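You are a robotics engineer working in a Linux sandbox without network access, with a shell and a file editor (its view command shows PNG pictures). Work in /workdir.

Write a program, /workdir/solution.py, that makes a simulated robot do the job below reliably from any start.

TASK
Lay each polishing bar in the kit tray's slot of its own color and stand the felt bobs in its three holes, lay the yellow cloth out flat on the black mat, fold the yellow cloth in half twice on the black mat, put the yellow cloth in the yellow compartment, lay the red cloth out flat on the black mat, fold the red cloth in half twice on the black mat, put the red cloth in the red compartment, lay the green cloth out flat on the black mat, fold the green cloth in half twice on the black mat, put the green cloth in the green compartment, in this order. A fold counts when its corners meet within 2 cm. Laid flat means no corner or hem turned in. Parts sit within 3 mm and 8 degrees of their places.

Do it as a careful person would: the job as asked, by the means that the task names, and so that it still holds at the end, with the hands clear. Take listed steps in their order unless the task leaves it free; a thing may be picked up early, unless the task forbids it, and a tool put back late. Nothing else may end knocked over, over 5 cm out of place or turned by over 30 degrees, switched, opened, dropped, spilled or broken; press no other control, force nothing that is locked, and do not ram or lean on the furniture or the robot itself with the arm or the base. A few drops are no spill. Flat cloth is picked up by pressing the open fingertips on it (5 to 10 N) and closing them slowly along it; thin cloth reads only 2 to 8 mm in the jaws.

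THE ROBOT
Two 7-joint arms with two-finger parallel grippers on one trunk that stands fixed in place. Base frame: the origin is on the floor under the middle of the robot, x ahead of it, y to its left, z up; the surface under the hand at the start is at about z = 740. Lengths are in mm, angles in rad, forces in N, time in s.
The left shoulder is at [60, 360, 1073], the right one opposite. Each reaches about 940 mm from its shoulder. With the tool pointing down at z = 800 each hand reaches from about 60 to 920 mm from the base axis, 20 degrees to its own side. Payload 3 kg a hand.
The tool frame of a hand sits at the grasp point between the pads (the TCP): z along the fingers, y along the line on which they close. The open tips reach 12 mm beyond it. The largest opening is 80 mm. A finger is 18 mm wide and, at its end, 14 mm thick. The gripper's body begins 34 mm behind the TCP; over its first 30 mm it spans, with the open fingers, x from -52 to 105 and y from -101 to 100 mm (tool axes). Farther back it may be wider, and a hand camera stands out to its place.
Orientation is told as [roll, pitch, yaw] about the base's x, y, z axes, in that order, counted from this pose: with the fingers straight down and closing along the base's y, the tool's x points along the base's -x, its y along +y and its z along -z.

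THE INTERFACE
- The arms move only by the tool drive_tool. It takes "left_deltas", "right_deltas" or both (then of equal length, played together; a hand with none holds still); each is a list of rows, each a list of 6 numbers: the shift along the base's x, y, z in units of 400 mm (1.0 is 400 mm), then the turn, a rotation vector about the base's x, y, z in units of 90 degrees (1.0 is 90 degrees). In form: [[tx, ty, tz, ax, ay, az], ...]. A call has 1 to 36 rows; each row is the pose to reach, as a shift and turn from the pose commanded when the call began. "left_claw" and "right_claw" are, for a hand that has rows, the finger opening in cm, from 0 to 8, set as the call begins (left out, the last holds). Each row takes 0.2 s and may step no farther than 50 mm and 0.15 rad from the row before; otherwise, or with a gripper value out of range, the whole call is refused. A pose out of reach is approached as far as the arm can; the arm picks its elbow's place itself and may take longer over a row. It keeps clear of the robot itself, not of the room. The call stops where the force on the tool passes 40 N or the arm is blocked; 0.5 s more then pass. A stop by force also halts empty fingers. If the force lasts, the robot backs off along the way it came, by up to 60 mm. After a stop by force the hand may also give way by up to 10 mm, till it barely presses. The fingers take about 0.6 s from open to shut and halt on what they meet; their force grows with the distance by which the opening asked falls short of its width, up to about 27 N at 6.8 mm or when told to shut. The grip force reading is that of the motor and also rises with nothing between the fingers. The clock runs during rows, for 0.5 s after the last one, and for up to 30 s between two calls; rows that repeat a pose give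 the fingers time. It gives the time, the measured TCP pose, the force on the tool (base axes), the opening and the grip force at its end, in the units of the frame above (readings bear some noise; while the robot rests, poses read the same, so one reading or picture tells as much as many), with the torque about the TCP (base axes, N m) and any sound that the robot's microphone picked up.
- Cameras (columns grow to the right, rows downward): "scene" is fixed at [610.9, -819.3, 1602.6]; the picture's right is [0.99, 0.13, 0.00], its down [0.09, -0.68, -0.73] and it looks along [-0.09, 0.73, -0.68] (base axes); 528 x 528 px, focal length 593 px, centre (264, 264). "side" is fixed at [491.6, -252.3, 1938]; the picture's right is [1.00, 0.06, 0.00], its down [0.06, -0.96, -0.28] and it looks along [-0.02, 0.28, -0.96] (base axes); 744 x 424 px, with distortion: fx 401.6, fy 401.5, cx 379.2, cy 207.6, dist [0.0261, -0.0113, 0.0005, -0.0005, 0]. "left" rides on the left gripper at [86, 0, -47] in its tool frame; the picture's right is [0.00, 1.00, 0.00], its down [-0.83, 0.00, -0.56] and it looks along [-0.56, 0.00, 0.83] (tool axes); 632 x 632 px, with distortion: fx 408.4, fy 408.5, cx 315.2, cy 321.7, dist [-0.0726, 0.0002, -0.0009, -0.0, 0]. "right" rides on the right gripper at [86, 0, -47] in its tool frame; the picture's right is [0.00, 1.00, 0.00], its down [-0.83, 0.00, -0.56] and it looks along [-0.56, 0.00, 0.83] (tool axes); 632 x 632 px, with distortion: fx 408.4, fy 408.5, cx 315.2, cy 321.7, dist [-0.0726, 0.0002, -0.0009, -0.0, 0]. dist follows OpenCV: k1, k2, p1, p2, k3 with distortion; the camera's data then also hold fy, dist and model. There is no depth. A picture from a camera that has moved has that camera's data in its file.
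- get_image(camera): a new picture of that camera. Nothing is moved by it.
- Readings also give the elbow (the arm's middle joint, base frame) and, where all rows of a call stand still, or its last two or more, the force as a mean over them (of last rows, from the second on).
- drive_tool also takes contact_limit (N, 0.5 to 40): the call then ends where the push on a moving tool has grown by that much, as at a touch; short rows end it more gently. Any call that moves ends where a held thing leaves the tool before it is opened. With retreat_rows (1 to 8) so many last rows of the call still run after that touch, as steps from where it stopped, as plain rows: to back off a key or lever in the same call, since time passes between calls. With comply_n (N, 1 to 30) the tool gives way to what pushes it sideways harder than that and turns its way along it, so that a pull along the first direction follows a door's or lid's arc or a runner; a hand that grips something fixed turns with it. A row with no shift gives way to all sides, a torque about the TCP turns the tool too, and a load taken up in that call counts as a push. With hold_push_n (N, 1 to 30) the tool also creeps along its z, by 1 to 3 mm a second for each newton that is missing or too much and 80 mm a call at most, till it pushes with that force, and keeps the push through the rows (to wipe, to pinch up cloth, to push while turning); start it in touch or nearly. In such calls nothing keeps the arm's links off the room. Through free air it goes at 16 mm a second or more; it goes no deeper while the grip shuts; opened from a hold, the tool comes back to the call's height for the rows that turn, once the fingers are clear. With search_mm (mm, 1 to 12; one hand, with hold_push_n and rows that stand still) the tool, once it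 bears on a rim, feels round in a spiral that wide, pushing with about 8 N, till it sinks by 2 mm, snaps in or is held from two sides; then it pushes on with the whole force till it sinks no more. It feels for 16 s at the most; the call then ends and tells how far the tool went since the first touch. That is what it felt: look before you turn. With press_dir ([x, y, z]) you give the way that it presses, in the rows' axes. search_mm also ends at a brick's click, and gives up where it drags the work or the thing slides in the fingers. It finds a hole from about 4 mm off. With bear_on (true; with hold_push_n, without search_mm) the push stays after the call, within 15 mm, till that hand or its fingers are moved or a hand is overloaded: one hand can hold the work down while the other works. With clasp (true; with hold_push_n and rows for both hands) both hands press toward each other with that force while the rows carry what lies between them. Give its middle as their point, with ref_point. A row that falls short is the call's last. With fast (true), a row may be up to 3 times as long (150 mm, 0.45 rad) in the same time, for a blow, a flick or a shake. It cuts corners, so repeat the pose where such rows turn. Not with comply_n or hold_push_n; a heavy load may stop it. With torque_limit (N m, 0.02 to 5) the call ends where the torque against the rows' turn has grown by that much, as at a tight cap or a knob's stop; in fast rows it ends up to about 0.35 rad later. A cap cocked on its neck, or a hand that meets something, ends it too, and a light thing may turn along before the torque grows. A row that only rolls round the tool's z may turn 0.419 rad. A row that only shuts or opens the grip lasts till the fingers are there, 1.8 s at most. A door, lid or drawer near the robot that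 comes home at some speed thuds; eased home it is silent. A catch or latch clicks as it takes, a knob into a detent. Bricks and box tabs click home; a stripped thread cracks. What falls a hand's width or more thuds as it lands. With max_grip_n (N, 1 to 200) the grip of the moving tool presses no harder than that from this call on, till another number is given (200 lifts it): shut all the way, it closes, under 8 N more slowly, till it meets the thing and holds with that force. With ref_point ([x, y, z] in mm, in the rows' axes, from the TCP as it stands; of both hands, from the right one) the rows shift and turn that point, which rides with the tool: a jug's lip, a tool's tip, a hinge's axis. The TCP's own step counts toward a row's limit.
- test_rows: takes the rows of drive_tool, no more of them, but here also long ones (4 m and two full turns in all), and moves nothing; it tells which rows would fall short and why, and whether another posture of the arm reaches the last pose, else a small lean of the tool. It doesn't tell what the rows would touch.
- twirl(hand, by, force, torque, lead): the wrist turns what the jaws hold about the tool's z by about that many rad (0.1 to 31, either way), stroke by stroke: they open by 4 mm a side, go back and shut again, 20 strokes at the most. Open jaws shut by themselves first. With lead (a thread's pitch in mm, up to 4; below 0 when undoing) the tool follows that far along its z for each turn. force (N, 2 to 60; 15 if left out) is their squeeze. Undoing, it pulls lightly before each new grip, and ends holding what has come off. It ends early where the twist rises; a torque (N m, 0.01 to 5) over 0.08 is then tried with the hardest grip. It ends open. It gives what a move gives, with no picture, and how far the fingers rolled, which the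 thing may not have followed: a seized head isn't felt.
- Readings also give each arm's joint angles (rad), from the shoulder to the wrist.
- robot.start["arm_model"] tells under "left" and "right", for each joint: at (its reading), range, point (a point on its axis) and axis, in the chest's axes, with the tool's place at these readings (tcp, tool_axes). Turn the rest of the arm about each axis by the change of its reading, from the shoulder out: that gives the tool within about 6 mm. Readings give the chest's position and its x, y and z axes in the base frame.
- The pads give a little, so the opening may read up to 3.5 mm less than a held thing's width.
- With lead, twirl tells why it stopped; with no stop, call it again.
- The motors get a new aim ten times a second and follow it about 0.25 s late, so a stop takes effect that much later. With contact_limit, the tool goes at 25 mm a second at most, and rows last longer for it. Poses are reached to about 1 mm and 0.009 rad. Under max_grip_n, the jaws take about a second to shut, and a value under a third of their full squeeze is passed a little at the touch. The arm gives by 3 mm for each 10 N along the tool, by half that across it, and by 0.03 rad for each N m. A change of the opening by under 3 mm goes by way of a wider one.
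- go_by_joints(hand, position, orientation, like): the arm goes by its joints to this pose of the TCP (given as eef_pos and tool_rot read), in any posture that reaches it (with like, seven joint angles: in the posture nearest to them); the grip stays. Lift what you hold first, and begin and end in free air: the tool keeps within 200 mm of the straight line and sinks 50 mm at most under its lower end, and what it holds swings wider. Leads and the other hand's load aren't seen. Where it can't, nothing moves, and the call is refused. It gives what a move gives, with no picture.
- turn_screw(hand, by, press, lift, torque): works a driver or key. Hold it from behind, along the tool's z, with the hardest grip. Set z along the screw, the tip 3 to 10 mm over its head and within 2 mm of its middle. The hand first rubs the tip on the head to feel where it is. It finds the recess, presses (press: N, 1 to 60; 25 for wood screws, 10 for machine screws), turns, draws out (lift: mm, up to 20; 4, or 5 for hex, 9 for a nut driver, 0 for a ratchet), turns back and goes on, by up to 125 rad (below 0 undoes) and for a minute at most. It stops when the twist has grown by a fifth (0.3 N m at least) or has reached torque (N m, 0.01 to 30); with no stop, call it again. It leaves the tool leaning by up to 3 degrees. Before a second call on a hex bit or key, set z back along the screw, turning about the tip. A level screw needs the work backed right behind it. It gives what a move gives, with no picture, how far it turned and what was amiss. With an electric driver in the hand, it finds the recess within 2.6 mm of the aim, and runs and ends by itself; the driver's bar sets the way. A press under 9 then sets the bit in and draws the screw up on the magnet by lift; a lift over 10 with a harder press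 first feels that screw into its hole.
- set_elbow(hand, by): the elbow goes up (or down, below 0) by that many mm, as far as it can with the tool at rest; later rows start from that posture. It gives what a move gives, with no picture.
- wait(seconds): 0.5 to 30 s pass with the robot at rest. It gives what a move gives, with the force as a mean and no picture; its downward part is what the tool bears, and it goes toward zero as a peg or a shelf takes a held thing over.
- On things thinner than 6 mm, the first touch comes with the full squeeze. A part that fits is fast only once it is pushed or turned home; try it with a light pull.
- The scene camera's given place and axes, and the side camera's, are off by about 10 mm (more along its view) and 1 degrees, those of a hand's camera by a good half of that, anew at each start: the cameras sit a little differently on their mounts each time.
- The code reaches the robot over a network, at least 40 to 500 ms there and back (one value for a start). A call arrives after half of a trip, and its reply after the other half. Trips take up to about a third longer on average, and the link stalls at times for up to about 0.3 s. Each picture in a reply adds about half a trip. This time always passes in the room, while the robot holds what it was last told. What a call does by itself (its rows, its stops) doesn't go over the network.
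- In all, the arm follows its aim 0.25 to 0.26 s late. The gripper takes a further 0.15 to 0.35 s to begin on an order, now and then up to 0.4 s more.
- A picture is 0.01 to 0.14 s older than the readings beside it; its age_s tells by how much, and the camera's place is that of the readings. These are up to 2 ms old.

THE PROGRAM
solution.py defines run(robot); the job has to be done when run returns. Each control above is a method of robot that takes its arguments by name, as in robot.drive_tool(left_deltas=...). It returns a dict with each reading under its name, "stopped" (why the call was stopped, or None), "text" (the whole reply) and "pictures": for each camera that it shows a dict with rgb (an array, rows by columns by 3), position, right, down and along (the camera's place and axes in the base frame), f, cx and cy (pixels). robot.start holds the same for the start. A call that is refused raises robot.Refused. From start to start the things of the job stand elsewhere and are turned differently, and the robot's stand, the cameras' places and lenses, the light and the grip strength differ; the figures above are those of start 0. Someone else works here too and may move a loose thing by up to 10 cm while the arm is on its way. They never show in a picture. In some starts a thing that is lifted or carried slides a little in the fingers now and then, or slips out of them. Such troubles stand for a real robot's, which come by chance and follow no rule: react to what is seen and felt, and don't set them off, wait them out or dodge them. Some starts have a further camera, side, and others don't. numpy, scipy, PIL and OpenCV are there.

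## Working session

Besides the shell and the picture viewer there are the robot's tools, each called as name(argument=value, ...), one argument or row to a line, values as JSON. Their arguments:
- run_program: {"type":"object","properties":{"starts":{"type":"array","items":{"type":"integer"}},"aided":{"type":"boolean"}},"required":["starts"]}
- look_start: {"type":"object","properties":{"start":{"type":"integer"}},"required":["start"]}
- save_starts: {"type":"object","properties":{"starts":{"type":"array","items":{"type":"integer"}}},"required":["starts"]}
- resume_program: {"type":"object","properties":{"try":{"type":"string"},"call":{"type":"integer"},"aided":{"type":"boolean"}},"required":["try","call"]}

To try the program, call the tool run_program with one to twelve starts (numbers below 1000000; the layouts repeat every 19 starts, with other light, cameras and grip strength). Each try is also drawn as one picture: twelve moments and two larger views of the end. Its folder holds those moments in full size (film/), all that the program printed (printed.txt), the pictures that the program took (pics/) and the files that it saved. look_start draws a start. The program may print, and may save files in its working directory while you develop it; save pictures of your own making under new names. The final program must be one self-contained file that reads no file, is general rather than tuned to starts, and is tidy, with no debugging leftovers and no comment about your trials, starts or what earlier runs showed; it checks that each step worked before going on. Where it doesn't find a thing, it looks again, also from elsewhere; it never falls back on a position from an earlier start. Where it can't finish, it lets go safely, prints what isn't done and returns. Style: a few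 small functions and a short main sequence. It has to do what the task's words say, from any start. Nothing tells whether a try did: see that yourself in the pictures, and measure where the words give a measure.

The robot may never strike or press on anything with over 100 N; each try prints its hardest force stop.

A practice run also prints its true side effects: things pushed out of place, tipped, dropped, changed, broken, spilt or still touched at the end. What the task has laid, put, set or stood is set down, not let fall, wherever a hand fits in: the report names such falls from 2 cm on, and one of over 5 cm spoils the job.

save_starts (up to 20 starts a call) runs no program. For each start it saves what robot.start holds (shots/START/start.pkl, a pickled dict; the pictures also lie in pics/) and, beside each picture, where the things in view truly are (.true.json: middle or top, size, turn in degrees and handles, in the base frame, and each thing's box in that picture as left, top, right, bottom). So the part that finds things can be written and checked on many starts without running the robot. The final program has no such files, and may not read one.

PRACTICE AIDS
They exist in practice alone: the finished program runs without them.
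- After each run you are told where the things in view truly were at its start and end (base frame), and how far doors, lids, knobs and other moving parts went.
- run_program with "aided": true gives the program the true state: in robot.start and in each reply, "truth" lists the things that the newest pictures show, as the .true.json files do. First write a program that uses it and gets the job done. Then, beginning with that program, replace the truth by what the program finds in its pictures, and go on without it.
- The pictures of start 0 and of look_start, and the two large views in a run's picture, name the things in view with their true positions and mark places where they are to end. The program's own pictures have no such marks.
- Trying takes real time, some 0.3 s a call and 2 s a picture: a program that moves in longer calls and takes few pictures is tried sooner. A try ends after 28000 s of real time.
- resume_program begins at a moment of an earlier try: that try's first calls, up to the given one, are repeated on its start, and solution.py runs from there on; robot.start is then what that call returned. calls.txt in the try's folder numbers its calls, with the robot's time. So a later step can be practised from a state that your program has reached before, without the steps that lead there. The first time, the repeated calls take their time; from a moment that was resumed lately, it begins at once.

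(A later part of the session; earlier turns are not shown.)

```bash
cd /workdir && cat src/e_fold.py src/f_steps.py build.sh exp/e13.py dev.py
```

```text
# ---------------------------------------------------------------- folding and putting away

HALF_DROP = (CLOTH - PINCH) / 2  # each half hangs this deep from a pinch on the middle line
FOLD_YAW = PI / 4  # the first fold is laid this way, so that both arms reach the second
LEAN = 0.15  # the hands lean apart by this much to stand close together
BARE, FOOTING, BACK = 17.0, 8.0, 8.0  # the upper layer is pushed back by so much, and the fingers stand on so much of the lower


def fold_once(rig, mat, colour, cloth):
    """Lift the cloth by the middles of its far and near hems and lay the two halves down as one."""
    across, points = heading(cloth.yaw(0)), {}
    for hand in HANDS:
        point, out = cloth.rim(sum(cloth.corners(SIDE[hand] * across)) / 2, SIDE[hand] * across)
        points[hand] = point - (INSET - 1) * out + 2 * np.cross(UP, across)
    yaw = bearing(points["left"] - points["right"]) - PI / 2
    pinch(rig, {hand: (point, outward(hand, yaw, -0.1)) for hand, point in points.items()}, mat[2])
    ahead, _ = lay(rig, mat - 66 * heading(FOLD_YAW), FOLD_YAW, 1, held_span(rig) - 2, HALF_DROP, 0.1, slack=12)
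    let_go(rig, HANDS, 22 * ahead)
    cloth = view_mat(rig, mat, colour)
    if not (cloth.fits(FOLD_YAW, (108, 130), (234, 261), 14) and cloth.lies_on(mat)):
        raise Trouble("the first fold is not neat")
    return cloth


def close_view(rig, colour, hem, out):
    """Where the cloth's outline passes near hem, seen from just above it."""
    travel(rig, "right", hem + 100 * UP, outward("right", bearing(out) + PI / 2, -LEAN), hem[2] + 100, jaws=PINCH, rest=2)
    cloth = see_cloth(rig.look("right"), colour, hem, 80)
    if not cloth:
        raise Trouble("the cloth is not on the mat")
    return cloth.rim(hem, out, 36)[0]


def bare_lower_hem(rig, mat, colour, hem, out):
    """Push the upper layer back from the middle of the open side; gives where the lower hem lies."""
    axes, bared = outward("right", bearing(out) + PI / 2), 0.0
    hem = close_view(rig, colour, hem, out)
    for _ in range(3):
        start, push = hem - (22 + bared) * out, BARE - bared
        touch(rig, {"right": (start, axes)}, mat[2] + LAYER, PINCH + 12, 4)
        slide(rig, {"right": (start - push * out, axes)}, 4, 3)
        lift(rig, ["right"], 20)
        was, hem = hem, close_view(rig, colour, hem, out)
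        bared += max(push - (was - hem) @ out, 0)
        log('BARED', push, (was - hem) @ out, bared)
        if bared > BARE - 4:
            break
    return hem


def sags(rig, colour, out):
    """Whether a layer hangs loose under the right hand's fingers."""
    below = rig.tcp("right") - (TIP + np.arange(15, 25))[:, None, None] * UP + np.outer(np.arange(-5, 6), np.cross(UP, out))
    share = (coloured(rig.look("right").sample(below), colour) > 0).mean()
    log('UNDER', float(share))
    return share > 0.55


def fold_again(rig, mat, colour, cloth):
    """Lift the folded cloth by the middles of its crease and of its lower hem and lay the two halves down as one."""
    out = -heading(cloth.yaw(FOLD_YAW))
    hem, out = cloth.rim(sum(cloth.corners(out)) / 2 - 2 * np.cross(UP, out), out, 50)
    crease, yaw = cloth.rim(hem - CLOTH / 2 * out, -out, 40)[0], bearing(out) + PI / 2
    hem = bare_lower_hem(rig, mat, colour, at(hem, mat[2] + LAYER / 2), out)
    pinch(rig, {"left": (crease + 5 * out, outward("left", yaw, -LEAN)), "right": (hem + (9 - FOOTING) * out, outward("right", yaw))},
          mat[2] + LAYER / 2)
    rig.move({"left": [(rig.tcp("left") + BACK * out, None)]}, step=3, rest=1)
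    peek(rig, 'C')
    rig.move({hand: [pose] for hand, pose in
              pair(at(sum(map(rig.tcp, HANDS)) / 2, mat[2] + 64), yaw, held_span(rig), LEAN).items()}, step=15, rest=1)
    if sags(rig, colour, out):
        raise Trouble("the fingers missed the lower layer")
    let_go(rig, HANDS, 22 * lay(rig, mat + vec(-45, 12, 0), 0, 1, held_span(rig), HALF_DROP, LEAN)[0])
    cloth = view_mat(rig, mat, colour)
    peek(rig, 'PACKET', cloth)
    if not cloth.is_packet():
        raise Trouble("the second fold is not neat")
    return cloth


OPENING, THICK, GIVE = 54.0, 5.6, 12.0


def clamp_crease(rig, mat, cloth, force=10):
    """Close the right hand over the packet's far crease, the finger on top standing still; tells if all layers are held."""
    ahead, opening, thick = heading(cloth.yaw(0)), OPENING, THICK
    edge, out = cloth.rim(sum(cloth.corners(ahead)) / 2, ahead)
    first, across = edge - (opening / 2 - 4) * out, np.cross(UP, out)

    def pose(gap):
        roll = spin(min(thick / (gap + 14), 0.2) * across)
        return at(first - (opening - max(gap, 8)) / 2 * out, rig.tcp("right")[2]), roll @ outward("right", bearing(out))

    touch(rig, {"right": pose(opening)}, mat[2] + 1, opening, force)
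    for _ in range(4):
        lever = -1000 * vec(*rig.state["right_ft_torque"]) @ across / force
        log('LEVER', thick, lever)
        if GIVE is None or abs(lever + GIVE) < 12:
            break
        thick -= 0.6 * np.sign(lever + GIVE)
        rig.follow({"right": [pose(opening)]}, rest=3, hold_push_n=force)
    for gap in np.linspace(opening, 0, 8)[1:]:
        rig.follow({"right": [pose(gap)]}, step=2.5, jaws=gap, hold_push_n=force)
    rig.stay(["right"], jaws=0)
    peek(rig, 'C')
    log('CLAMP', rig.width('right'))
    if rig.width("right") > 4.2:
        return True
    lift(rig, ["right"], 8)
    let_go(rig, ["right"], 22 * out)
    return False


def put_away(rig, mat, colour, cloth):
    """Lift the packet by its crease and lay it into its compartment."""
    floor = find_tray(rig, "right", mat).floors[colour]
    for _ in range(3):
        if clamp_crease(rig, mat, cloth):
            break
        cloth = view_mat(rig, mat, colour)
    else:
        raise Trouble("the fingers missed the folded cloth")
    depth, tail = 122 - OPENING + 6, floor - vec(70, 0, 0)
    lift(rig, ["right"], 25)
    high = rig.tcp("right") + vec(-40, 0, depth + 60)
    rig.move({"right": [(high, outward("right"))]}, step=25, ease=True, rest=2)
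    peek(rig, 'HANG')
    if rig.width("right") < 3:
        raise Trouble("the folded cloth slipped out of the fingers")
    rig.move({"right": [(at(tail, high[2]), None)]}, step=25, ease=True, rest=2)
    rig.move({"right": [(tail + vec(0, 0, depth + TIP), None), (tail + vec(depth - 14, 0, 48), None),
                        (tail + vec(depth + 14, 0, 26), None)]}, step=15, ease=True)
    let_go(rig, ["right"], vec(16, 0, 0))
    rig.go("right", *rig.viewpoint("right", floor, 330, tool(0, 0.55)), jaws=80, rest=1)
    plan = Plan(rig.look("right"), floor + 6 * UP, 100)
    parts = patches(opened(coloured(plan.rgb, colour) > 0, 17), 8000)
    peek(rig, 'STOWED', parts and Cloth(plan, parts[0]))
    if not parts:
        raise Trouble("the cloth does not lie in its compartment")


def pack_cloth(rig, mat, tray, colour):
    cloth = lay_flat(rig, mat, tray, colour)
    put_away(rig, mat, colour, fold_again(rig, mat, colour, fold_once(rig, mat, colour, cloth)))


# ---------------------------------------------------------------- the job

def free_hands(rig, mat):
    """Lay down on the mat whatever cloth the hands still hold, and bring both to rest."""
    holders = [hand for hand in HANDS if 0.6 < rig.width(hand) < 12 and rig.state[hand + "_grip_force"] > 4]
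    lift(rig, HANDS, 15)
    for hand in HANDS:
        if hand not in holders:
            rig.stay([hand], jaws=50)
            park(rig, hand)
    if holders:
        height = max(mat[2] + 300, *(rig.tcp(hand)[2] for hand in holders))
        places = pair(mat, 0, 150 * (len(holders) - 1))
        rig.move({hand: [(at(rig.tcp(hand), height), None), (at(places[hand][0], height), outward(hand)),
                         (places[hand][0] + 45 * UP, None)] for hand in holders}, step=35, ease=True)
        let_go(rig, holders)
    for hand in HANDS:
        park(rig, hand)


def attempt(rig, mat, tries, step, *things):
    """Run a step until it works; tells whether it did."""
    for _ in range(tries):
        try:
            step(rig, mat, *things)
            return True
        except Trouble as trouble:
            print(f"{step.__name__} ({things[-1]}): {trouble}")
            log('TROUBLE', step.__name__, things[-1], str(trouble)[:150])
        try:
            free_hands(rig, mat)
        except Trouble as trouble:
            print(f"clearing the hands: {trouble}")
            log('TROUBLE2', str(trouble)[:150])
            lift(rig, HANDS, 30)
    return False
#!/bin/bash
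# build.sh EXPERIMENT.py -> solution.py with dev helpers;  build.sh -> final
cd /workdir
if [ -z "$1" ]; then cat src/[a-z]_*.py > solution.py; else cat src/[a-y]_*.py dev.py "$1" > solution.py; fi
python3 -m py_compile solution.py && wc -l solution.py
class Stop(BaseException): pass
CAP=760
_dt=Spy.drive_tool
def _dt2(s,**kw):
    if s.last['t']>CAP: raise Stop()
    return _dt(s,**kw)
Spy.drive_tool=_dt2
_peek=peek
def peek(rig,tag,x=None):
    if tag in('C','PASS'): rig.look('right')
    elif tag=='HANG': log('HANGW',rig.width('right')); rig.look('right')
    elif tag=='STOWED':
        if x: log('STOWED %.3f'%x.share,*box_round(x.edge))
        rig.go('right',*rig.viewpoint('right',x.middle+vec(-40,-40,0) if x else rig.tcp('right')-300*UP,200,outward('right',-PI/4,0.1)),rest=1); rig.look('right')
    else: _peek(rig,tag,x)
_li=lower_into; DROPS=[]
def lower_into(rig,kind,place,axes):
    if DROPS and kind is BOB:
        d=DROPS.pop(0)
        if d is not None:
            rig.go(kind.hand,place+d); rig.stay([kind.hand],jaws=50); log('DROPPED',d); raise Trouble('dropped')
    return _li(rig,kind,place,axes)
def parts(rig,mat,w):
    rng=np.random.default_rng(w); d=lambda:vec(rng.uniform(-30,80),rng.uniform(-60,60),45)
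    DROPS[:]=[d(),None,None,d()]
    if w%2:
        _,top,yaw=locate(rig,[BAR],'blue',mat+vec(220,-90,-3),lambda k,t:t[1]>mat[1]-160,'bar')[0]
        grasp(rig,'left',top-BAR.grip*UP,wrap(yaw,PI),37); roll_over(rig,mat,yaw); peek(rig,'RESULT')
    for c in BAR_COLOURS: log('DONE',c,attempt(rig,mat,4,lay_bar,c))
    for k in range(3): log('DONE',k,attempt(rig,mat,4,stand_bob,k))
def run(robot):
    global BARE,FOOTING,BACK,GIVE
    robot=Spy(robot); rig=Rig(robot); w=which(robot); log('layout',w)
    try:
        mat=calibrate(rig); log('mat',mat)
        if w in(9,11,12,2): return parts(rig,mat,w)
        tray=find_tray(rig,'right',mat); n={0:0,1:1,3:2,5:3,7:0,8:1,15:2,17:3}[w]
        for c in (('green','yellow','red') if w in(5,8) else CELLS):
            for k in range(3):
                if rig.state['t']>CAP-200: raise Stop()
                BARE,FOOTING,BACK=((17,8,8),(17,8,0),(15,6.5,8),(19,9,12))[n%4]; GIVE=(None,12)[(n+(w>6))%2]; n+=1
                log('VARIANT',c,BARE,FOOTING,BACK,GIVE)
                ok=attempt(rig,mat,1,pack_cloth,tray,c)
                if ok: break
            log('DONE',c,ok)
            if not ok: break
    except Stop: log('CAP')
    except Exception: log(traceback.format_exc())


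# ---------------------------------------------------------------- DEV
import time, pickle, traceback
def log(*a):
    with open('log.txt','a') as f: print(*[str(np.round(x.astype(float),1).tolist()).replace(' ','') if isinstance(x,np.ndarray) else ('%.2f'%x if isinstance(x,float) else x) for x in a],file=f)
class Spy:
    def __init__(s,robot):
        s._r=robot; s.start=robot.start; s.Refused=robot.Refused; s.last=robot.start; s.n=0; s.k=0; s.t0=time.time()
    def _who(s):
        return '/'.join(f.name for f in traceback.extract_stack()[:-2] if f.name not in('drive','follow','move','go','stay','look','wait','run','<module>','_run','<lambda>','<dictcomp>','<listcomp>','_dt2','attempt','pack_cloth','lay_flat') and f.filename==traceback.extract_stack()[-1].filename)[-48:]
    def drive_tool(s,**kw):
        L=s.last=s._r.drive_tool(**kw); hs=[h for h in HANDS if h+'_deltas' in kw]
        log('t%.0f'%L['t'],s._who(),'n%d'%len(kw[hs[0]+'_deltas']),*['%s%s F%s w%s g%.0f'%(h[0],str(np.round(L[h+'_eef_pos'],1).tolist()).replace(' ',''),str(np.round(L[h+'_wrist_force']).astype(int).tolist()).replace(' ',''),L[h+'_width'],L[h+'_grip_force'])+(' T%s'%str(np.round(100*np.array(L[h+'_ft_torque'])@tool(*L[h+'_tool_rot'][::-1])).astype(int).tolist()[:2]).replace(' ','') if 'hold_push_n' in kw else '') for h in hs],(L['stopped'] or '')[:100],*[l[:200] for l in L['text'].split('\n') if not l.startswith(('left_','right_','left j','right j','t:','chest','stopped','stops so'))])
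        return L
    def wait(s,**kw):
        s.last=s._r.wait(**kw); return s.last
    def test_rows(s,**kw):
        r=s._r.test_rows(**kw); log('test',r['text'][:200]); return r
    def get_image(s,camera):
        r=s._r.get_image(camera=camera); s.n+=1
        p=dict(r['pictures'][camera]); p['truth']=r.get('truth'); p['state']={k:v for k,v in s.last.items() if k not in('pictures','truth','text')}; p['cam']=camera; p['who']=s._who()
        p['rgb']=cv2.imencode('.png',p['rgb'])[1]
        if RIG and camera in HANDS: p['mount']=RIG[0].mount[camera]; p['gains']=RIG[0].gains[camera]; p['place']=RIG[0].camera[camera][0]
        pickle.dump(p,open('s%03d.pkl'%s.n,'wb')); log('  pic',s.n,camera,p['who'])
        return r
    def __getattr__(s,k): return getattr(s._r,k)
RIG=[]
_init=Rig.__init__
def _init2(self,robot):
    _init(self,robot); RIG[:]=[self]
Rig.__init__=_init2
def seed(robot):
    return int(abs(robot.start['left_eef_pos'][0])*10)
def which(robot):
    return min(IDS,key=lambda s:abs(IDS[s]-robot.start['left_eef_pos'][0]))
IDS={0: 564.2, 1: 460.8, 2: 507.4, 3: 591.9, 4: 500.1, 5: 537.1, 6: 498.7, 7: 587.8, 8: 592.0, 9: 498.0, 10: 444.6, 11: 512.4, 12: 453.9, 13: 481.7, 14: 437.4, 15: 452.8, 16: 461.4, 17: 487.4, 18: 426.4}

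def truth(rig,name):
    T=[t for t in rig.robot.last.get('truth') or [] if name in t['name'] and 'centre' in t]
    return ' '.join('%s%s/%s/%s'%(t['name'][:2],[int(x) for x in t['centre']],int(t.get('yaw',0)),t.get('tilt')) for t in T).replace(', ',',')
def peek(rig,tag,cloth=None):
    if tag in('HELD','RESULT'):
        h='left' if rig.tcp('left')[2]<rig.tcp('right')[2] else 'right'
        if rig.robot.start.get('truth') is not None:
            r=rig.robot.get_image(camera=h); rig.robot.last=dict(rig.robot.last,truth=r.get('truth')); log(tag,rig.tcp(h),truth(rig,'polishing bar' if h=='left' else 'bob'))
    if tag=='Q':
        lift(rig,HANDS,35); rig.look('right')
    if tag=='PACKET':
        for c,t in zip(cloth.corners(vec(-1,0,0))[::-1][:1],(-PI/4,)):
            rig.go('right',*rig.viewpoint('right',c+vec(10,25,0),175,outward('right',t,-.1)),jaws=80,rest=1); rig.look('right')
```

```bash
cd /workdir && cat src/c_parts.py; cat exp/e10.py | sed -n 1,200p
```

```text
# ---------------------------------------------------------------- getting about

REST_JOINTS = vec(-0.1, -0.5, 0, 2.6, 0, 1.1, -1.7)
SURVEY = ((0, 0, 380, 0), (-110, 0, 380, 2.9), (0, 0, 480, 0), (-60, 170, 450, 0), (-60, -170, 450, 0),
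          (-200, 0, 450, 0), (-200, 250, 450, 0), (-100, -400, 450, 0))  # dx, dy, distance, yaw


def overreach(hand, point):
    """How far beyond the easy reach of an upright tool a point on the table lies."""
    return np.linalg.norm(point[..., :2] - vec(60, SIDE[hand] * 360), axis=-1) - 780


def park(rig, hand):
    """Send a hand to its rest and untwist its arm."""
    point, axes = rest_pose(hand)
    if norm(rig.tcp(hand) - point) > 10:
        rig.move({hand: [(at(rig.tcp(hand), max(rig.tcp(hand)[2], 900)), None), (point, axes)]})
    if np.abs(rig.state[hand + "_joint angles"] - REST_JOINTS).max() > 0.7:
        try:
            rig.state = rig.robot.go_by_joints(hand=hand, position=point.tolist(),
                                               orientation=[0, 0, -SIDE[hand] * PI / 2], like=REST_JOINTS.tolist())
        except rig.robot.Refused:
            print(f"the {hand} arm stays as it is bent")


def travel(rig, hand, point, axes, clear=890, **options):
    """Go there by way of a height that clears everything on the table, turning the way that the wrist can."""
    here, way = rig.tcp(hand), []
    if norm((point - here)[:2]) > 30:
        way = [(at(end, clear), turned) for end, turned in ((here, None), (point, axes)) if end[2] < clear]
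    if np.ptp([wrap(bearing(-a[:, 0]), about=-SIDE[hand] * PI / 2) for a in (rig.axes(hand), axes)]) > 2.8:
        way.insert(int(here[2] < clear), (at((here + point) / 2, max(clear, (here[2] + point[2]) / 2)), outward(hand)))
    rig.move({hand: way + [(point, axes)]}, **options)


def lift(rig, hands, height):
    """Raise the hands, also where leaving the surface jolts them."""
    goals = {hand: [(rig.tcp(hand) + height * UP, None)] for hand in hands}
    for _ in range(3):
        if not rig.follow(goals, step=20):
            return


def feel_down(rig, hand, point, axes, force=3):
    """Lower the hand toward point until it touches something; gives the height reached."""
    rig.follow({hand: [(point, axes)]}, contact_limit=force, step=5)
    return rig.tcp(hand)[2]


def survey(rig, hand, near, find, what):
    """Look for something from one place after another; find takes the picture and the point looked at."""
    park(rig, OTHER[hand])
    for dx, dy, distance, yaw in SURVEY:
        target = near + vec(dx, dy, 0)
        axes = tool(-SIDE[hand] * yaw, np.interp(target[0], [520, 720], [0.45, 0.1]))
        travel(rig, hand, *rig.viewpoint(hand, target, distance, axes), rest=1)
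        found = find(rig.look(hand), target)
        if found:
            return found
    raise Trouble(f"{what} is not in sight")


# ---------------------------------------------------------------- bars and bobs

# face: length, width and slack of the top as seen; levels: its likely heights; grip: the TCP's depth below it
Kind = namedtuple("Kind", "hand face levels width height grip sink")
BAR = Kind("left", (89, 27, 5), (24, 52), 28.0, 24.0, -1.5, 11.0)
BOB = Kind("right", (16.5, 16, 3.2), (58, 82), 18.0, 52.0, 14.0, 20.0)
FALLEN_BOB = BOB._replace(face=(21, 13.5, 5), levels=(16, 44))
BAR_COLOURS = ("blue", "brown", "white")
TRAY_HEIGHT, TRAY_FLOOR = 34.0, 6.0
SLOT_PITCH, MARK_TO_SLOT, CELL = 52.0, 63.0, 166.0
CELLS = {"yellow": (-1, 0), "red": (-1, -1), "green": (0, -1)}  # counted from the cell with the slots


class Tray:
    """The kit tray, known from the coloured mark before each slot in a picture."""

    def __init__(self, picture, marks):
        self.picture, self.marks = picture, marks
        self.yaw = wrap(box_round(np.array(list(marks.values())))[3] + PI / 2, PI)
        ahead, across, row = heading(self.yaw), heading(self.yaw + PI / 2), np.mean(list(marks.values()), axis=0)
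        self.insert = row + MARK_TO_SLOT * ahead
        self.seats = {colour: self.insert + across * SLOT_PITCH * round((mark - row) @ across / SLOT_PITCH)
                      for colour, mark in marks.items()}
        self.seats.update({hole: self.insert + MARK_TO_SLOT * ahead + across * SLOT_PITCH * (hole - 1) for hole in range(3)})
        self.floors = {colour: self.insert + CELL * (i * ahead + j * across) + (TRAY_FLOOR - TRAY_HEIGHT) * UP
                       for colour, (i, j) in CELLS.items()}

    def offset(self, point):
        return (point - self.insert) @ spin(UP * self.yaw)

    def covers(self, point):
        return max(abs(self.offset(point)[:2] + CELL / 2)) < CELL + 5

    def filled(self, kind, seat):
        """Whether the picture shows a part's top where that of a seated one belongs."""
        top = self.seats[seat] + (kind.height - kind.sink) * UP
        found = faces(Plan(self.picture, top, 70, 0.6), seat if kind is BAR else "white", *kind.face)
        log('  FILLED', seat, *[middle - top for middle, _ in found])
        return any(norm(middle - top) < 2.9 for middle, _ in found)


def see_tray(picture, near):
    plan = Plan(picture, near, 200, 0.6)
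    for marks in product(*([middle for middle, _ in faces(plan, colour, 25, 21, 3.5)] for colour in BAR_COLOURS)):
        gaps = sorted(norm(a - b) for a, b in combinations(marks, 2))
        if np.allclose(gaps, vec(1, 1, 2) * SLOT_PITCH, atol=2.5):
            return Tray(picture, dict(zip(BAR_COLOURS, marks)))
    return None


def find_tray(rig, hand, mat):
    return survey(rig, hand, mat + vec(110, -250, TRAY_HEIGHT - MAT_THICK), see_tray, "the tray")


def locate(rig, kinds, colour, near, wanted, what):
    """Kind, top and bearing of the wanted parts, placed in space by two pictures; near is a point on the table."""
    hand = kinds[0].hand

    def find(first, target):
        rig.go(hand, rig.tcp(hand) - vec(0, SIDE[hand] * 130, 0), rest=1)
        second, found = rig.look(hand), []
        for kind, level in ((kind, level) for kind in kinds for level in kind.levels):
            tops = (faces(Plan(p, at(target, near[2] + level), 250, 0.8), colour, *kind.face) for p in (first, second))
            for (a, yaw), (b, other_yaw) in product(*tops):
                top, miss = meeting([first.eye, second.eye], [unit(a - first.eye), unit(b - second.eye)])
                if abs(top[2] - a[2]) < 7 and level == kind.levels[0]:
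                    top = (a + b) / 2
                if miss < 2.5 and abs(top[2] - a[2]) < 16 and wanted(kind, top):
                    log('  SEEN', what, kind.face[0], top, a, b, miss)
                    found.append((kind, top, (yaw + wrap(other_yaw, PI, yaw)) / 2))
        return found

    return survey(rig, hand, near + vec(0, SIDE[hand] * 65, kinds[0].levels[0]), find, what)


def grasp(rig, hand, point, yaw, opening, shortfall=5):
    """Lower the open fingers to point and shut them if they get there, leaning no more than the reach asks for."""
    axes = tool(yaw, -np.clip(overreach(hand, point) / 170, 0, 0.4) * np.sign(np.cos(yaw)))
    travel(rig, hand, point + 36 * UP, axes, point[2] + 80, jaws=opening, rest=2)
    reached = feel_down(rig, hand, point, axes, 5) < point[2] + shortfall
    if reached:
        rig.go(hand, rig.tcp(hand) + UP * bool(rig.state["stopped"]), jaws=0)
    if not reached or rig.width(hand) < 3:
        release(rig, hand, opening)
    return reached and rig.width(hand) < opening - 2


def release(rig, hand, opening):
    rig.stay([hand], jaws=opening)
    lift(rig, [hand], 70)


def set_down(rig, hand, point, axes, opening):
    """Carry what the hand holds to where the TCP is about at point, and let go when it touches."""
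    travel(rig, hand, point + 24 * UP, axes, step=35, rest=2)
    feel_down(rig, hand, point - 10 * UP, axes, 4)
    release(rig, hand, opening)


def lower_into(rig, kind, place, axes):
    """Lower the held part, whose foot is about at the rim when the TCP is at place, and feel it in to its full depth."""
    hand, beside = kind.hand, place + 140 / kind.width * axes[:, 1]
    for spiral in (4, 7, 12):
        rig.move({hand: [(at(rig.tcp(hand), max(rig.tcp(hand)[2], place[2] + 22)), None), (beside + 22 * UP, axes)]},
                 step=25, rest=1)
        rim = feel_down(rig, hand, beside - 12 * UP, axes, 2.5)
        if rig.width(hand) < kind.width - 6:
            raise Trouble("the part slipped out of the fingers")
        rig.move({hand: [(at(beside, rim + 4), axes), (at(place, rim + 4), axes)]}, step=5, rest=1)
        peek(rig, 'HELD')
        if feel_down(rig, hand, at(place, rim - kind.sink - 6), axes) > rim - kind.sink + 2:
            log('  sunk', rim - place[2], rim - rig.tcp(hand)[2])
            rig.stay([hand], 2, hold_push_n=10, search_mm=spiral, press_dir=[0, 0, -1])
        log('  DEPTH', spiral, rim - place[2], at(place, rim) - rig.tcp(hand))
        if rig.tcp(hand)[2] < rim - kind.sink + 2:
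            return
    raise Trouble("the part does not go in")


def seat_part(rig, mat, tray, kind, top, yaw, seat):
    """Take the held part, whose top and bearing are these, to its seat; one that does not go in is set on the mat."""
    hand, first_axes = kind.hand, rig.axes(kind.hand)
    grip = (rig.tcp(hand) - top) @ spin(UP * yaw) + kind.height * UP
    try:
        lift(rig, [hand], kind.sink + 40)
        over = tray.insert + vec(-8, 0, grip[2] + 42)
        rig.go(hand, over, spin(UP * (tray.yaw - yaw)) @ first_axes, step=35, ease=True, rest=1)
        tray = see_tray(rig.look(hand), tray.insert) or find_tray(rig, hand, mat)
        place, axes = tray.seats[seat] + spin(UP * tray.yaw) @ grip, spin(UP * (tray.yaw - yaw)) @ first_axes
        rig.go(hand, place + 42 * UP, axes, step=35)
        lower_into(rig, kind, place, axes)
    except Trouble:
        if rig.width(hand) > kind.width - 6:
            set_down(rig, hand, mat + vec(80, 0, grip[2]), spin(-UP * yaw) @ first_axes, kind.width + 9)
        raise
    release(rig, hand, kind.width + 8)
    peek(rig, 'RESULT')
    if not find_tray(rig, hand, mat).filled(kind, seat):
        raise Trouble("the part is not in its place")


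def roll_over(rig, mat, yaw):
    """Set the bar, held on its side, on the mat and roll it onto its broad face with a fingertip."""
    top = mat + vec(80, 0, BAR.width)
    set_down(rig, "left", top + 3 * UP, tool(), BAR.width + 9)
    rig.go("left", top + vec(0, 10, TIP + 6), tool(), jaws=0, rest=1)
    rig.stay(["left"], 3, hold_push_n=4)
    rig.follow({"left": [(rig.tcp("left") + vec(0, 30, 0), None)]}, step=3, hold_push_n=4)
    lift(rig, ["left"], 60)


def lay_bar(rig, mat, colour):
    tray = find_tray(rig, "left", mat)

    def no_slot_floor(_, top):
        return top[2] > tray.insert[2] or max(abs(tray.offset(top)[:2])) > CELL / 2

    _, top, yaw = locate(rig, [BAR], colour, mat + vec(220, -90, -MAT_THICK), no_slot_floor, f"the {colour} bar")[0]
    if not grasp(rig, "left", top - BAR.grip * UP, wrap(yaw, PI), BAR.width + 9):
        raise Trouble("the fingers missed the bar")
    if rig.width("left") < BAR.width - 3:
        roll_over(rig, mat, yaw)
        raise Trouble("the bar lay on its side")
    seat_part(rig, mat, tray, BAR, top, wrap(yaw, PI), colour)


def take_standing(rig, mat, top, others):
    """Grip a standing bob with the fingers clear of its neighbours and the hand clear of the wall; gives the yaw."""
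    def room(yaw):
        fingers = [top + side * 20 * heading(yaw + PI / 2) for side in (1, -1)]
        return min([28] + [norm(finger - other) for finger in fingers for other in others]) - abs(yaw)

    yaws = [yaw for yaw in (0.35, -0.35, 0.7, -0.7) if top[0] + 52 * np.cos(yaw) + 101 * abs(np.sin(yaw)) < mat[0] + 410]
    yaw = max([0.0] + yaws, key=room)
    if not grasp(rig, "right", top - BOB.grip * UP, yaw, BOB.width + 8):
        raise Trouble("the fingers missed the bob")
    return yaw


def fetch_fallen(rig, mat, top, yaw):
    """Lay a fallen bob on the mat, held across its head, across its shank or end to end, wherever the fingers fit."""
    for along, turn, opening in ((0, 0, 28), (25, 0, 20), (-25, 0, 20), (14, PI / 2, 66), (-14, PI / 2, 66)):
        if grasp(rig, "right", top + along * heading(yaw) - 9 * UP, wrap(yaw + turn, PI, 0.45), opening, 14):
            log('  FALLEN', along, turn, rig.width('right'))
            return set_down(rig, "right", mat + TIP * UP, tool(turn), opening)
    raise Trouble("the fingers missed the fallen bob")


def set_upright(rig, mat):
    """Take the bob that lies on the mat by its shank and pass it to the right hand upright; gives its top."""
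    park(rig, "right")
    travel(rig, "left", *rig.viewpoint("left", mat, 280, outward("left", 0, 0.55)), jaws=80, rest=1)
    plan = Plan(rig.look("left"), mat + BOB.width / 2 * UP, 125, 0.5)
    grey = cv2.GaussianBlur(plan.rgb.mean(axis=2), (0, 0), 1.5)
    for part in patches(grey > 1.6 * np.median(grey), 1200):
        middle, length, _, yaw = box_round(plan.place(outline(part)))
        head = heading(yaw) * np.sign((plan.place(np.argwhere(part).mean(axis=0)[::-1]) - middle) @ heading(yaw))
        log('  LYING', middle, length, yaw, head)
        if abs(length - BOB.height) < 8 and grasp(rig, "left", middle - 18 * head, wrap(bearing(head), about=-1.1), 24, 9):
            break
    else:
        raise Trouble("the fingers missed the bob on the mat")
    top = (middle + (length / 2 - 1) * head - rig.tcp("left")) @ rig.axes("left")
    lift(rig, ["left"], 120)
    rig.move({"left": [(mat + 170 * UP, outward("left")), (mat + 200 * UP, outward("left", 0, -PI / 2))]}, rest=2)
    top = rig.tcp("left") + rig.axes("left") @ (top * vec(1, 0, 1))
    rig.move({"right": [(top + vec(0, -120, 90), outward("right")), (top + 40 * UP, None)]}, jaws=36, rest=2)
    peek(rig, 'PASS')
    feel_down(rig, "right", top - BOB.grip * UP, None, 5)
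    rig.stay(["right"], jaws=0)
    rig.stay(["left"], jaws=30)
    rig.go("left", rig.tcp("left") + vec(0, 120, 0))
    park(rig, "left")
    return top


def stand_bob(rig, mat, hole):
    tray, table = find_tray(rig, "right", mat), mat[2] - MAT_THICK
    placed = [tray.seats[other] for other in range(3) if tray.filled(BOB, other)]
    if any(seat is tray.seats[hole] for seat in placed):
        return

    def loose(kind, top):
        upright = top[2] > table + (76 if tray.covers(top) else 48)
        return upright == (kind is BOB) and all(norm((top - p)[:2]) > 13 for p in placed + [tray.marks["white"]])

    bobs = locate(rig, [BOB, FALLEN_BOB], "white", at(mat + vec(270, -240, 0), table), loose, "a felt bob")
    kind, top, yaw = min(bobs, key=lambda bob: (bob[0] is BOB, bob[1][0]))
    if kind is BOB:
        yaw = take_standing(rig, mat, top, [other for _, other, _ in bobs if other is not top])
    else:
        fetch_fallen(rig, mat, top, yaw)
        top, yaw = set_upright(rig, mat), PI / 2
    seat_part(rig, mat, tray, BOB, top, yaw, hole)
def flatness(cloth):
    try: Q,stray=cloth.quadrangle(0)
    except Trouble: log('QUAD none'); return 0,99
    s=[norm(Q[i]-Q[i-1]) for i in range(4)]
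    log('QUAD',*s,'diag',norm(Q[0]-Q[2]),norm(Q[1]-Q[3]),'stray',float(stray)); return min(s),stray
def fold1(rig,mat,cloth,delta):
    u=heading(cloth.yaw(0)); v=np.cross(UP,u); mids={}
    for h in HANDS:
        out=SIDE[h]*v; a,b=cloth.corners(out); p,n=cloth.rim((a+b)/2,out)
        mids[h]=p-(INSET-1)*n-u*delta/2; log('SIDE',h,norm(a-b))
    yaw=bearing(mids['left']-mids['right'])-PI/2
    pinch(rig,{h:(mids[h],outward(h,yaw,-TUCK)) for h in HANDS},mat[2])
    y=PI/4; depth=(CLOTH-PINCH)/2
    let_go(rig,HANDS,22*lay(rig,mat-76*heading(y),y,1,held_span(rig)-2,depth,.05,slack=12)[0])
def fold2(rig,mat,cloth,colour,bare,inside):
    v=heading(cloth.yaw(PI/4)); a,b=cloth.corners(-v); q,n=cloth.rim((a+b)/2,-v,50); log('SIDE',norm(a-b))
    yaw=bearing(-n)-PI/2; o,m=cloth.rim(q-n*122,-n,40); log('WIDTH',norm(o-q)); R=['right']; lean=.15
    def hover(q):
        rig.go('right',at(q,mat[2]+100),outward('right',yaw,-lean),jaws=PINCH,rest=2)
        c=find_cloth(rig.look('right'),colour,at(q,mat[2]+.7),80,.5); p,_=c.rim(at(q,mat[2]+.7),n,36); log('REFINE',(p-q)@n); return p
    q=hover(q)
    for k in range(2):
        touch(rig,{'right':(q-n*22,outward('right',yaw))},mat[2]+1.4,PINCH+12,4)
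        slide(rig,{'right':(q-n*(22+bare),outward('right',yaw))},4,3); lift(rig,R,20)
        q=hover(q)
        holds={'right':(q-n*(inside-12*np.sin(lean)),outward('right',yaw,-lean))}
        if k==0: holds['left']=(o+n*(11-12*np.sin(lean)),outward('left',yaw,-lean))
        pinch(rig,holds,mat[2]+.7); rig.look('right')
        was={h:rig.tcp(h) for h in HANDS}; lift(rig,HANDS,50); p=rig.look('right'); rig.look('left')
        left=find_cloth(p,colour,at(q,mat[2]+.7),80,.5)
        pts=at(q,mat[2]+.7)-n*np.arange(3,12)[:,None,None]+np.cross(UP,n)*np.arange(-10,10)[:,None]
        share=float((coloured(p.sample(pts),colour)>0).mean()); log('UNDER',share)
        if share<.5 or k: break
        rig.follow({h:[(was[h]+3*UP,None)] for h in HANDS},step=10)
        press(rig,R,4); rig.stay(R,jaws=PINCH,hold_push_n=4); lift(rig,R,30)
    let_go(rig,HANDS,22*lay(rig,mat+vec(-40,15,0),0,1,held_span(rig),(CLOTH-PINCH)/2,lean)[0])
def inspect(rig,corner,pitch=-.1):
    rig.go('right',*rig.viewpoint('right',corner,165,outward('right',-PI/4,pitch)),jaws=80,rest=1); rig.look('right')
def stow(rig,mat,cloth,colour,kind,goal):
    R=['right']
    for k in range(2):
        u=heading(cloth.yaw(0)); a,b=cloth.corners(u); edge,out=cloth.rim((a+b)/2,u); L=norm(edge-cloth.rim(sum(cloth.corners(-u))/2,-u)[0])
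        op,force,thick=((44,10,5.6),(34,10,5.6),(54,10,5.6),(44,20,4.5))[(kind+k)%4]
        ax=lambda o:spin(min(thick/(o+14),.22)*np.cross(UP,out))@outward('right',wrap(bearing(out),PI))
        touch(rig,{'right':(edge-(op/2-4)*out,ax(op))},mat[2]+1,op,force); start=rig.tcp('right'); rig.look('right')
        steps=np.linspace(op,0,int(op/7)+1)[1:]
        for i,o in enumerate(steps):
            goal_=start-out*(op-max(o,8))/2
            rig.follow({'right':[(at(goal_,rig.tcp('right')[2]),ax(o))]},step=2.5,jaws=o,hold_push_n=force)
            if i in(1,3): rig.look('right')
        rig.stay(R,jaws=0); log('CLAMP',op,force,thick,rig.width('right')); rig.look('right')
        if rig.width('right')>4.6 or k: break
        rig.stay(R,jaws=op,hold_push_n=5); lift(rig,R,60); cloth=view_mat(rig,mat,colour)
    hang_=L-op+4
    rig.move({'right':[(rig.tcp('right')+25*UP,None),(rig.tcp('right')+(hang_+60)*UP-40*out,outward('right'))]},step=20,ease=True,rest=1)
    rig.go('left',*rig.viewpoint('left',rig.tcp('right')-50*UP,300,outward('left',-.9,-.5)),rest=1); rig.look('left')
    tail=goal-vec(L/2+8,0,0)
    rig.move({'left':[rest_pose('left')],'right':[(rig.tcp('right')+30*UP,None),(tail+vec(0,0,hang_+85),None)]},step=30,ease=True,rest=2)
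    rig.move({'right':[(tail+vec(0,0,hang_+TIP),None),(tail+vec(hang_-14,0,48),None),(tail+vec(hang_+12,0,24),None)]},step=15,ease=True)
    rig.look('right')
    rig.stay(R,jaws=50); rig.look('right'); lift(rig,R,90)
    rig.go('right',*rig.viewpoint('right',goal,260,outward('right',0,.4)),jaws=80,rest=1); rig.look('right')
def drop(rig,mat):
    held=[h for h in HANDS if .6<rig.width(h)<15]
    if held:
        rig.follow({h:[(at(rig.tcp(h),max(rig.tcp(h)[2],900)),None),(at(mat,max(rig.tcp(h)[2],900))+vec(0,SIDE[h]*70,0),outward(h)),(mat+vec(0,SIDE[h]*70,50),None)] if h in held else [(at(rig.tcp(h),1000),None),rest_pose(h)] for h in HANDS}); let_go(rig,held)
    else: lift(rig,HANDS,60); rig.stay(HANDS,jaws=80)
def run(robot):
    robot=Spy(robot); rig=Rig(robot); w=which(robot); log('layout',w); colour='yellow'
    try:
        mat,yaw=calibrate(rig); log('mat',mat,np.degrees(yaw)); mat[2]+=.8
        near=mat+vec(113,-252,TRAY_HEIGHT-3); ins=survey(rig,'right',near,lambda p:find_insert(p,near),'insert')
        goal=at(ins.middle-166*heading(ins.yaw),mat[2]+3)
        near=at(mat+vec(90,200,0),mat[2]+10)
        cloth=survey(rig,'left',near,lambda p:find_cloth(p,colour,near),'cloth')
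        for k in range(3):
            try: open_up(rig,mat,colour,take_diagonal(rig,mat,colour,cloth))
            except Trouble as e: log('TROUBLE',e); drop(rig,mat)
            cloth=view_mat(rig,mat,colour); flatness(cloth)
            if cloth.area>.7*CLOTH**2: break
        else: return
        park(rig,'right'); tab,force=((10,4),(4,4),(10,6))[w%3]; log('VARIANT',tab,force); F=1
        for j in range(3):
            try:
                lay_anew(rig,mat,cloth,F,tab); cloth=view_mat(rig,mat,colour); flatness(cloth)
                draw(rig,mat,cloth,-F,min(146,mat[0]-296) if F>0 else 146,force)
            except Trouble as e: log('TROUBLE',e); drop(rig,mat)
            cloth=view_mat(rig,mat,colour); m,stray=flatness(cloth); F=-F
            if m>234 and stray<8: break
            if cloth.area<.7*CLOTH**2: return
        delta=(4,8)[w//2%2]; log('DELTA',delta)
        fold1(rig,mat,cloth,delta); cloth=view_mat(rig,mat,colour); flatness(cloth)
        fold2(rig,mat,cloth,colour,(12,17)[w%2],4); cloth=view_mat(rig,mat,colour); flatness(cloth)
        inspect(rig,cloth.corners(vec(-1,0,0))[0])
        stow(rig,mat,cloth,colour,(w+w//4)%4,goal)
    except Exception: log(traceback.format_exc())
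```

```bash
cd /workdir && python3 tmp/s2.py 023 0 1 3 5 7 8 15 17; cat tmp/t1.py tmp/q2.py tmp/q6.py off.py
```

```text
0 
  t40 V yellow,17,8,8,None L279 T18:.48 O19:.77 !(left hand): the arm was blocked (arm near
  t166 V yellow,17,8,0,12 L264 T27:.41 !(left hand): the held thing left the tool;
  t261 V yellow,15,6.50,8,None L260 T35:.27 O36:.27 !the cloth does not lie flat DONE yellow False
1 
  t43 V yellow,17,8,0,12 L273 T18:.54 O19:.76 A20:.80 d21:1[14,11,12,11]Q[243,243,242,241]s5 FLAT!
       F22:.51Q[123,245,122,250]s6 B24:14 U26:0.00 F27:.26 P140x124 lv5.6/36 lv5.0/39 lv4.4/33 lv3.8/38 CL30:3.60 ?31:.23 lv5.6/35 lv5.0/32 lv4.4/32 lv3.8/27 CL32:3.80 ?33:.21 lv5.6/30 lv5.0/32 lv4.4/37 lv3.8/35 CL34:4.10 ?35:.20 !the fingers missed the folded cloth
  t412 V yellow,15,6.50,8,None L278 T43:.35 O44:.39 !the cloth does not lie flat
  t525 V yellow,19,9,12,12 L290 T52:.49 O53:.73 A54:.39 d55:.39[59,22,6,14]Q[186,195,135,223]s89 d56:.40[23,12,7,8]Q[183,14,302,217]s60 !the cloth does not lie flat DONE yellow False
3 
  t42 V yellow,15,6.50,8,None L277 T18:.34 O19:.36 !the cloth does not lie flat
  t170 V yellow,19,9,12,12 L274 T28:.49 O29:.78 A30:.87 d31:.98[10,12,10,12]Q[238,244,232,240]s10 d32:.91[11,19,12,13]Q[221,241,220,238]s18 A33:.88 d34:1[10,14,10,11]Q[240,246,246,239]s5 FLAT!
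       F35:.49Q[108,247,123,250]s5 B37:16 U39:1.00 !the fingers missed the lower layer !(right hand): the held thing left the tool
  t514 V yellow,17,8,8,None !the fingers missed the cloth DONE yellow False
5 
  t39 V green,19,9,12,12 !the fingers missed the hanging cloth
  t111 V green,17,8,8,None L281 T28:.50 O29:.79 A30:.85 d31:1[11,10,12,13]Q[243,247,242,238]s6 FLAT!
       F32:.51Q[125,244,121,248]s7 B34:15 U36:0.00 F37:.28 P140x133 lv5.6/28 CL40:2.50 ?41:.28 lv5.6/21 CL42:3.00 ?43:.26 lv5.6/23 CL44:3.10 ?45:.26 !the fingers missed the folded cloth
  t444 V green,17,8,0,12 L227 !the fingers missed the hanging cloth DONE green False
7 
  t44 V yellow,17,8,8,12 L297 T18:.49 O19:.79 A20:.33 d21:.33[13,23,14,11]Q[71,246,87,246]s10 d22:.40[13,17,28,13]Q[99,228,91,241]s12 !the cloth does not lie flat
  t246 V yellow,17,8,0,None L292 T33:.47 O34:.86 A35:.89 d36:1[13,12,13,12]Q[242,243,243,241]s3 FLAT!
       F37:.51Q[121,250,120,246]s11 B39:13 U41:0.00 F42:.25 P128x125 lv5.6/35 CL45:3.00 ?46:.24 lv5.6/28 CL47:8.10 H2.60 !the folded cloth slipped out of the finger
8 
  t46 V green,17,8,0,None L301 T18:.58 O19:1 A20:.91 d21:1[14,10,12,14]Q[245,246,246,246]s5 FLAT!
       F22:.51Q[124,251,117,251]s8 B24:17 U26:0.00 F27:.27 P139x128 lv5.6/34 CL30:3.20 ?31:.26 lv5.6/41 CL32:7.20 H2.80 !the folded cloth slipped out of the finger
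  t420 V green,15,6.50,8,12 L272 T41:.54 O42:.86 A43:.91 d44:1[11,12,10,18]Q[246,244,246,244]s6 d45:1[9,13,9,18]Q[243,245,243,241]s5 A46:.91 d47:1[13,10,10,12]Q[249,248,246,242]s3 FLAT!
       F48:.52Q[126,249,121,250]s6 B50:12
15 
  t46 V yellow,15,6.50,8,12 L304 T18:.45 O19:.75 A20:.68 d21:.71[12,11,9,28]Q[159,228,176,246]s30 !the hands do not get to the cloth
  t251 V yellow,19,9,12,None L265 T29:.53 O30:.80 !(left hand): the arm was blocked (arm near
  t406 V yellow,17,8,8,12 L277 T38:.46 O39:.83 A40:.87 d41:1[14,12,10,10]Q[240,239,244,244]s6 FLAT!
       F42:.50Q[122,244,119,244]s5 B44:17 U46:0.00 F47:.25 P132x127 lv5.6/41 lv5.0/37 lv4.4/36 lv3.8/36 CL50:2.60
17 
  t42 V yellow,19,9,12,None L275 T18:.52 O19:.77 A20:.87 d21:.98[17,10,10,14]Q[239,240,243,238]s5 d22:.98[15,9,10,13]Q[236,243,240,238]s5 c23:.98Q[243,237,244,237]s16 A24:.83 d25:1[17,9,10,8]Q[241,245,245,241]s6 d26:.99[15,10,10,10]Q[237,245,242,240]s7 c27:1Q[247,240,244,241]s13 !the cloth does not lie flat
  t350 V yellow,17,8,8,12 L291 T35:.38 O36:.81 A37:.92 d38:.99[11,12,12,14]Q[241,241,242,242]s9 d39:.98[12,11,10,14]Q[235,243,241,242]s8 c40:.99Q[245,237,243,242]s10 A41:.86 d42:1[13,10,12,10]Q[243,245,243,242]s6 FLAT!
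       F43:.51Q[121,245,121,247]s9 B45:16 U47:0.00 F48:.26 P134x127 lv5.6/36 lv5.0/29 lv4.4/31 lv3.8/28 CL51:3.50
# top views: t1.py RUN cols size start:pic ...
import sys; sys.path.insert(0,'/workdir')
from off import *
run=sys.argv[1]; cols=int(sys.argv[2]); size=int(sys.argv[3]); ims=[];lab=[]
for a in sys.argv[4:]:
    s,ps=a.split(':')
    mat=None
    for l in open(f'/workdir/runs/{run}_start{s}/log.txt'):
        if l.startswith('mat '): mat=vec(*eval(l.split()[1])); break
    for n in ps.split(','):
        p=load(f'/workdir/runs/{run}_start{s}/s{int(n):03d}.pkl')
        pl=Plan(p,mat+2*UP,175,0.5)
        im=bgr(pl.rgb)[::-1,::-1].copy()
        im=np.clip(im.astype(float)*(230/max(np.percentile(im,99),1)),0,255).astype(np.uint8)
        ims.append(im); lab.append(f'{s}:{n}')
sheet(ims,cols,size,labels=lab)
from off import *
import sys
# RUN cols size  start:pic,pic ...
run=sys.argv[1]; ims=[];lab=[]
for a in sys.argv[4:]:
    s,ks=a.split(':')
    for k in ks.split(','):
        p=load('runs/%s_start%s/s%03d.pkl'%(run,s,int(k))); im=bgr(p.rgb*1.3)
        if p.d['cam']=='scene': im=cv2.resize(im[130:330,130:330],(600,600))
        ims.append(im); lab.append('%s:%s %s %s'%(s,k,p.d['cam'][0],p.d['who'][-12:]))
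sheet(ims,int(sys.argv[2]),int(sys.argv[3]),labels=lab)
# crops of raw pictures round the fingers: q6.py RUN cols width start:pic,pic ...
import sys; sys.path.insert(0,'/workdir')
from off import *
run=sys.argv[1]; cols=int(sys.argv[2]); W=int(sys.argv[3]); ims=[]
for a in sys.argv[4:]:
    s,ps=a.split(':')
    for n in ps.split(','):
        p=load(f'/workdir/runs/{run}_start{s}/s{int(n):03d}.pkl')
        im=bgr(p.rgb)[270:560,100:532].astype(float); im=np.clip((im/np.percentile(im,97))**.75*240,0,255).astype(np.uint8)
        im=cv2.resize(im,(W,int(W*290/432)),interpolation=cv2.INTER_AREA if W<432 else cv2.INTER_CUBIC)
        cv2.putText(im,'%s:%s w%s'%(s,n,p.d['state'][p.d['cam']+'_width']),(3,14),0,.5,(255,0,255),1); ims.append(im)
while len(ims)%cols: ims.append(ims[0]*0)
cv2.imwrite('/workdir/tmp/m.png',np.vstack([np.hstack(ims[i:i+cols]) for i in range(0,len(ims),cols)]))
"""offline helpers"""
import glob, pickle, os
exec(''.join(open(f).read() for f in sorted(glob.glob('/workdir/src/[a-y]_*.py'))),globals())
def log(*a): print(*[np.round(x,1) if isinstance(x,np.ndarray) else x for x in a])
def load(path,mount=None,gains=None):
    d=pickle.load(open(path,'rb'))
    if d['rgb'].ndim<3: d['rgb']=cv2.imdecode(d['rgb'],1)
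    st=d['state']; h=d['cam']; place=vec(*st[h+'_eef_pos'])+tool(*st[h+'_tool_rot'][::-1])@d.get('place',vec(86,0,-47)) if h in HANDS else vec(*d['position'])
    p=Picture(d,place,d.get('mount',np.zeros(6)) if mount is None else mount,d.get('gains',np.ones(3)) if gains is None else gains); p.d=d; p.path=path
    return p
def pics(run,who=None):
    out=[]
    for f in sorted(glob.glob(f'/workdir/runs/{run}/s[0-9]*.pkl')):
        d=pickle.load(open(f,'rb'))
        if who is None or who in d.get('who',''): out.append(load(f))
    return out
def bgr(rgb): return np.clip(rgb,0,255).astype(np.uint8)[:,:,::-1].copy()
def sheet(ims,cols=4,size=400,out='/workdir/tmp/m.png',labels=None):
    o=[]
    for i,im in enumerate(ims):
        h,w=im.shape[:2]; s=size/max(h,w); im=cv2.resize(im,(int(w*s),int(h*s)),interpolation=cv2.INTER_AREA if s<1 else cv2.INTER_CUBIC)
        c=np.zeros((size,size,3),np.uint8); c[:im.shape[0],:im.shape[1]]=im
        if labels: cv2.putText(c,str(labels[i]),(3,14),0,.5,(255,0,255),1)
        o.append(c)
    while len(o)%cols: o.append(o[0]*0)
    cv2.imwrite(out,np.vstack([np.hstack(o[i:i+cols]) for i in range(0,len(o),cols)]))

def hsv(rgb):
    hue, saturation, value = cv2.split(cv2.cvtColor(cv2.GaussianBlur(rgb, (0, 0), 0.8), cv2.COLOR_RGB2HSV))
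    return np.where(hue > 240, hue - 360, hue), saturation, value
```

```bash
cd /workdir && ./py tmp/t1.py 023 6 260 1:27,31 5:37,41 7:42,46 8:27,31 15:47 17:48 1:22 7:37 && cp tmp/m.png tmp/m1.png && ./py tmp/q2.py 023 3 520 1:28 5:38 7:43 8:28 15:48 17:49 && cp tmp/m.png tmp/m2.png; grep -n "clamp" runs/023_start7/log.txt | cut -c1-200 | head -50
```

```text
318:t534 put_away/clamp_crease/touch/travel n11 r[539.3,151.1,827.7] F[0,1,0] w54.1 g0 
319:t535 put_away/clamp_crease/touch n3 r[544.3,153.1,768.5] F[0,0,-1] w54.1 g0 
320:t536 put_away/clamp_crease/touch n3 r[541.0,152.1,763.9] F[-1,0,0] w54.1 g0 
321:t538 put_away/clamp_crease/touch n3 r[540.4,151.7,760.4] F[0,0,1] w54.1 g0 
322:t539 put_away/clamp_crease/touch/press n3 r[540.7,152.1,758.1] F[-2,-3,12] w53.4 g0 T[35,0] 
324:t540 put_away/clamp_crease n2 r[540.7,152.4,758.4] F[4,-3,9] w46.9 g1 T[35,1] 
325:t542 put_away/clamp_crease n3 r[536.4,152.6,758.6] F[8,-3,9] w38.5 g4 T[35,6] 
326:t543 put_away/clamp_crease n3 r[529.7,153.7,759.0] F[8,-3,9] w30.4 g4 T[38,0] 
327:t544 put_away/clamp_crease n2 r[524.5,154.2,759.0] F[0,0,0] w23.2 g0 T[-3,-4] stopped in row 2 (right hand): the held thing left the tool; the commanded pose is now the measured 
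328:t546 put_away/clamp_crease n1 r[523.7,153.9,759.1] F[-7,-7,13] w15.3 g0 T[19,10] 
329:t548 put_away/clamp_crease n3 r[520.8,154.4,758.4] F[0,0,1] w7.2 g0 T[-2,3] stopped in row 3 (right hand): the held thing left the tool; the commanded pose is now the measured 
330:t549 put_away/clamp_crease n1 r[520.1,154.8,758.2] F[2,-2,7] w3.0 g22 T[0,-1] 
331:t550 put_away/clamp_crease n1 r[520.1,154.8,758.2] F[1,-2,6] w3.0 g22 
332:  pic 45 right put_away/clamp_crease/peek
334:t551 put_away/clamp_crease/lift n1 r[518.6,155.3,762.3] F[0,-1,-1] w3.0 g22 
335:t552 put_away/clamp_crease/let_go n1 r[518.7,155.3,762.3] F[0,0,0] w39.8 g0 
336:t554 put_away/clamp_crease/let_go n6 r[546.1,152.3,853.9] F[0,0,0] w39.8 g0 
340:t559 put_away/clamp_crease/touch/travel n6 r[528.3,158.9,830.4] F[0,0,0] w53.8 g0 
341:t560 put_away/clamp_crease/touch n3 r[527.3,153.8,770.9] F[0,0,0] w53.8 g0 
342:t562 put_away/clamp_crease/touch n3 r[527.4,156.3,762.9] F[0,0,0] w53.8 g0 
343:t563 put_away/clamp_crease/touch n3 r[528.6,154.2,760.3] F[0,-1,0] w53.8 g0 
344:t564 put_away/clamp_crease/touch/press n3 r[528.6,154.9,758.4] F[-2,-2,9] w53.3 g0 T[28,5] 
346:t566 put_away/clamp_crease n2 r[528.3,154.8,758.5] F[6,-1,8] w47.9 g3 T[40,6] 
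347:t568 put_away/clamp_crease n4 r[519.7,155.2,758.9] F[6,-3,9] w37.1 g2 T[35,5] 
348:t570 put_away/clamp_crease n2 r[517.8,155.4,758.5] F[6,-5,10] w31.4 g3 T[38,2] 
349:t571 put_away/clamp_crease n3 r[510.4,156.4,759.5] F[2,-8,13] w26.5 g0 T[36,15] 
350:t573 put_away/clamp_crease n1 r[508.2,157.0,759.3] F[1,-1,10] w15.7 g0 T[27,7] 
351:t574 put_away/clamp_crease n2 r[503.5,156.1,758.9] F[-1,-1,11] w11.0 g0 T[17,4] 
352:t575 put_away/clamp_crease n1 r[504.0,156.1,758.6] F[-4,-1,11] w8.1 g8 T[-2,1] 
353:t576 put_away/clamp_crease n1 r[504.0,156.1,758.6] F[-4,-2,11] w8.1 g7 
354:  pic 47 right put_away/clamp_crease/peek
```

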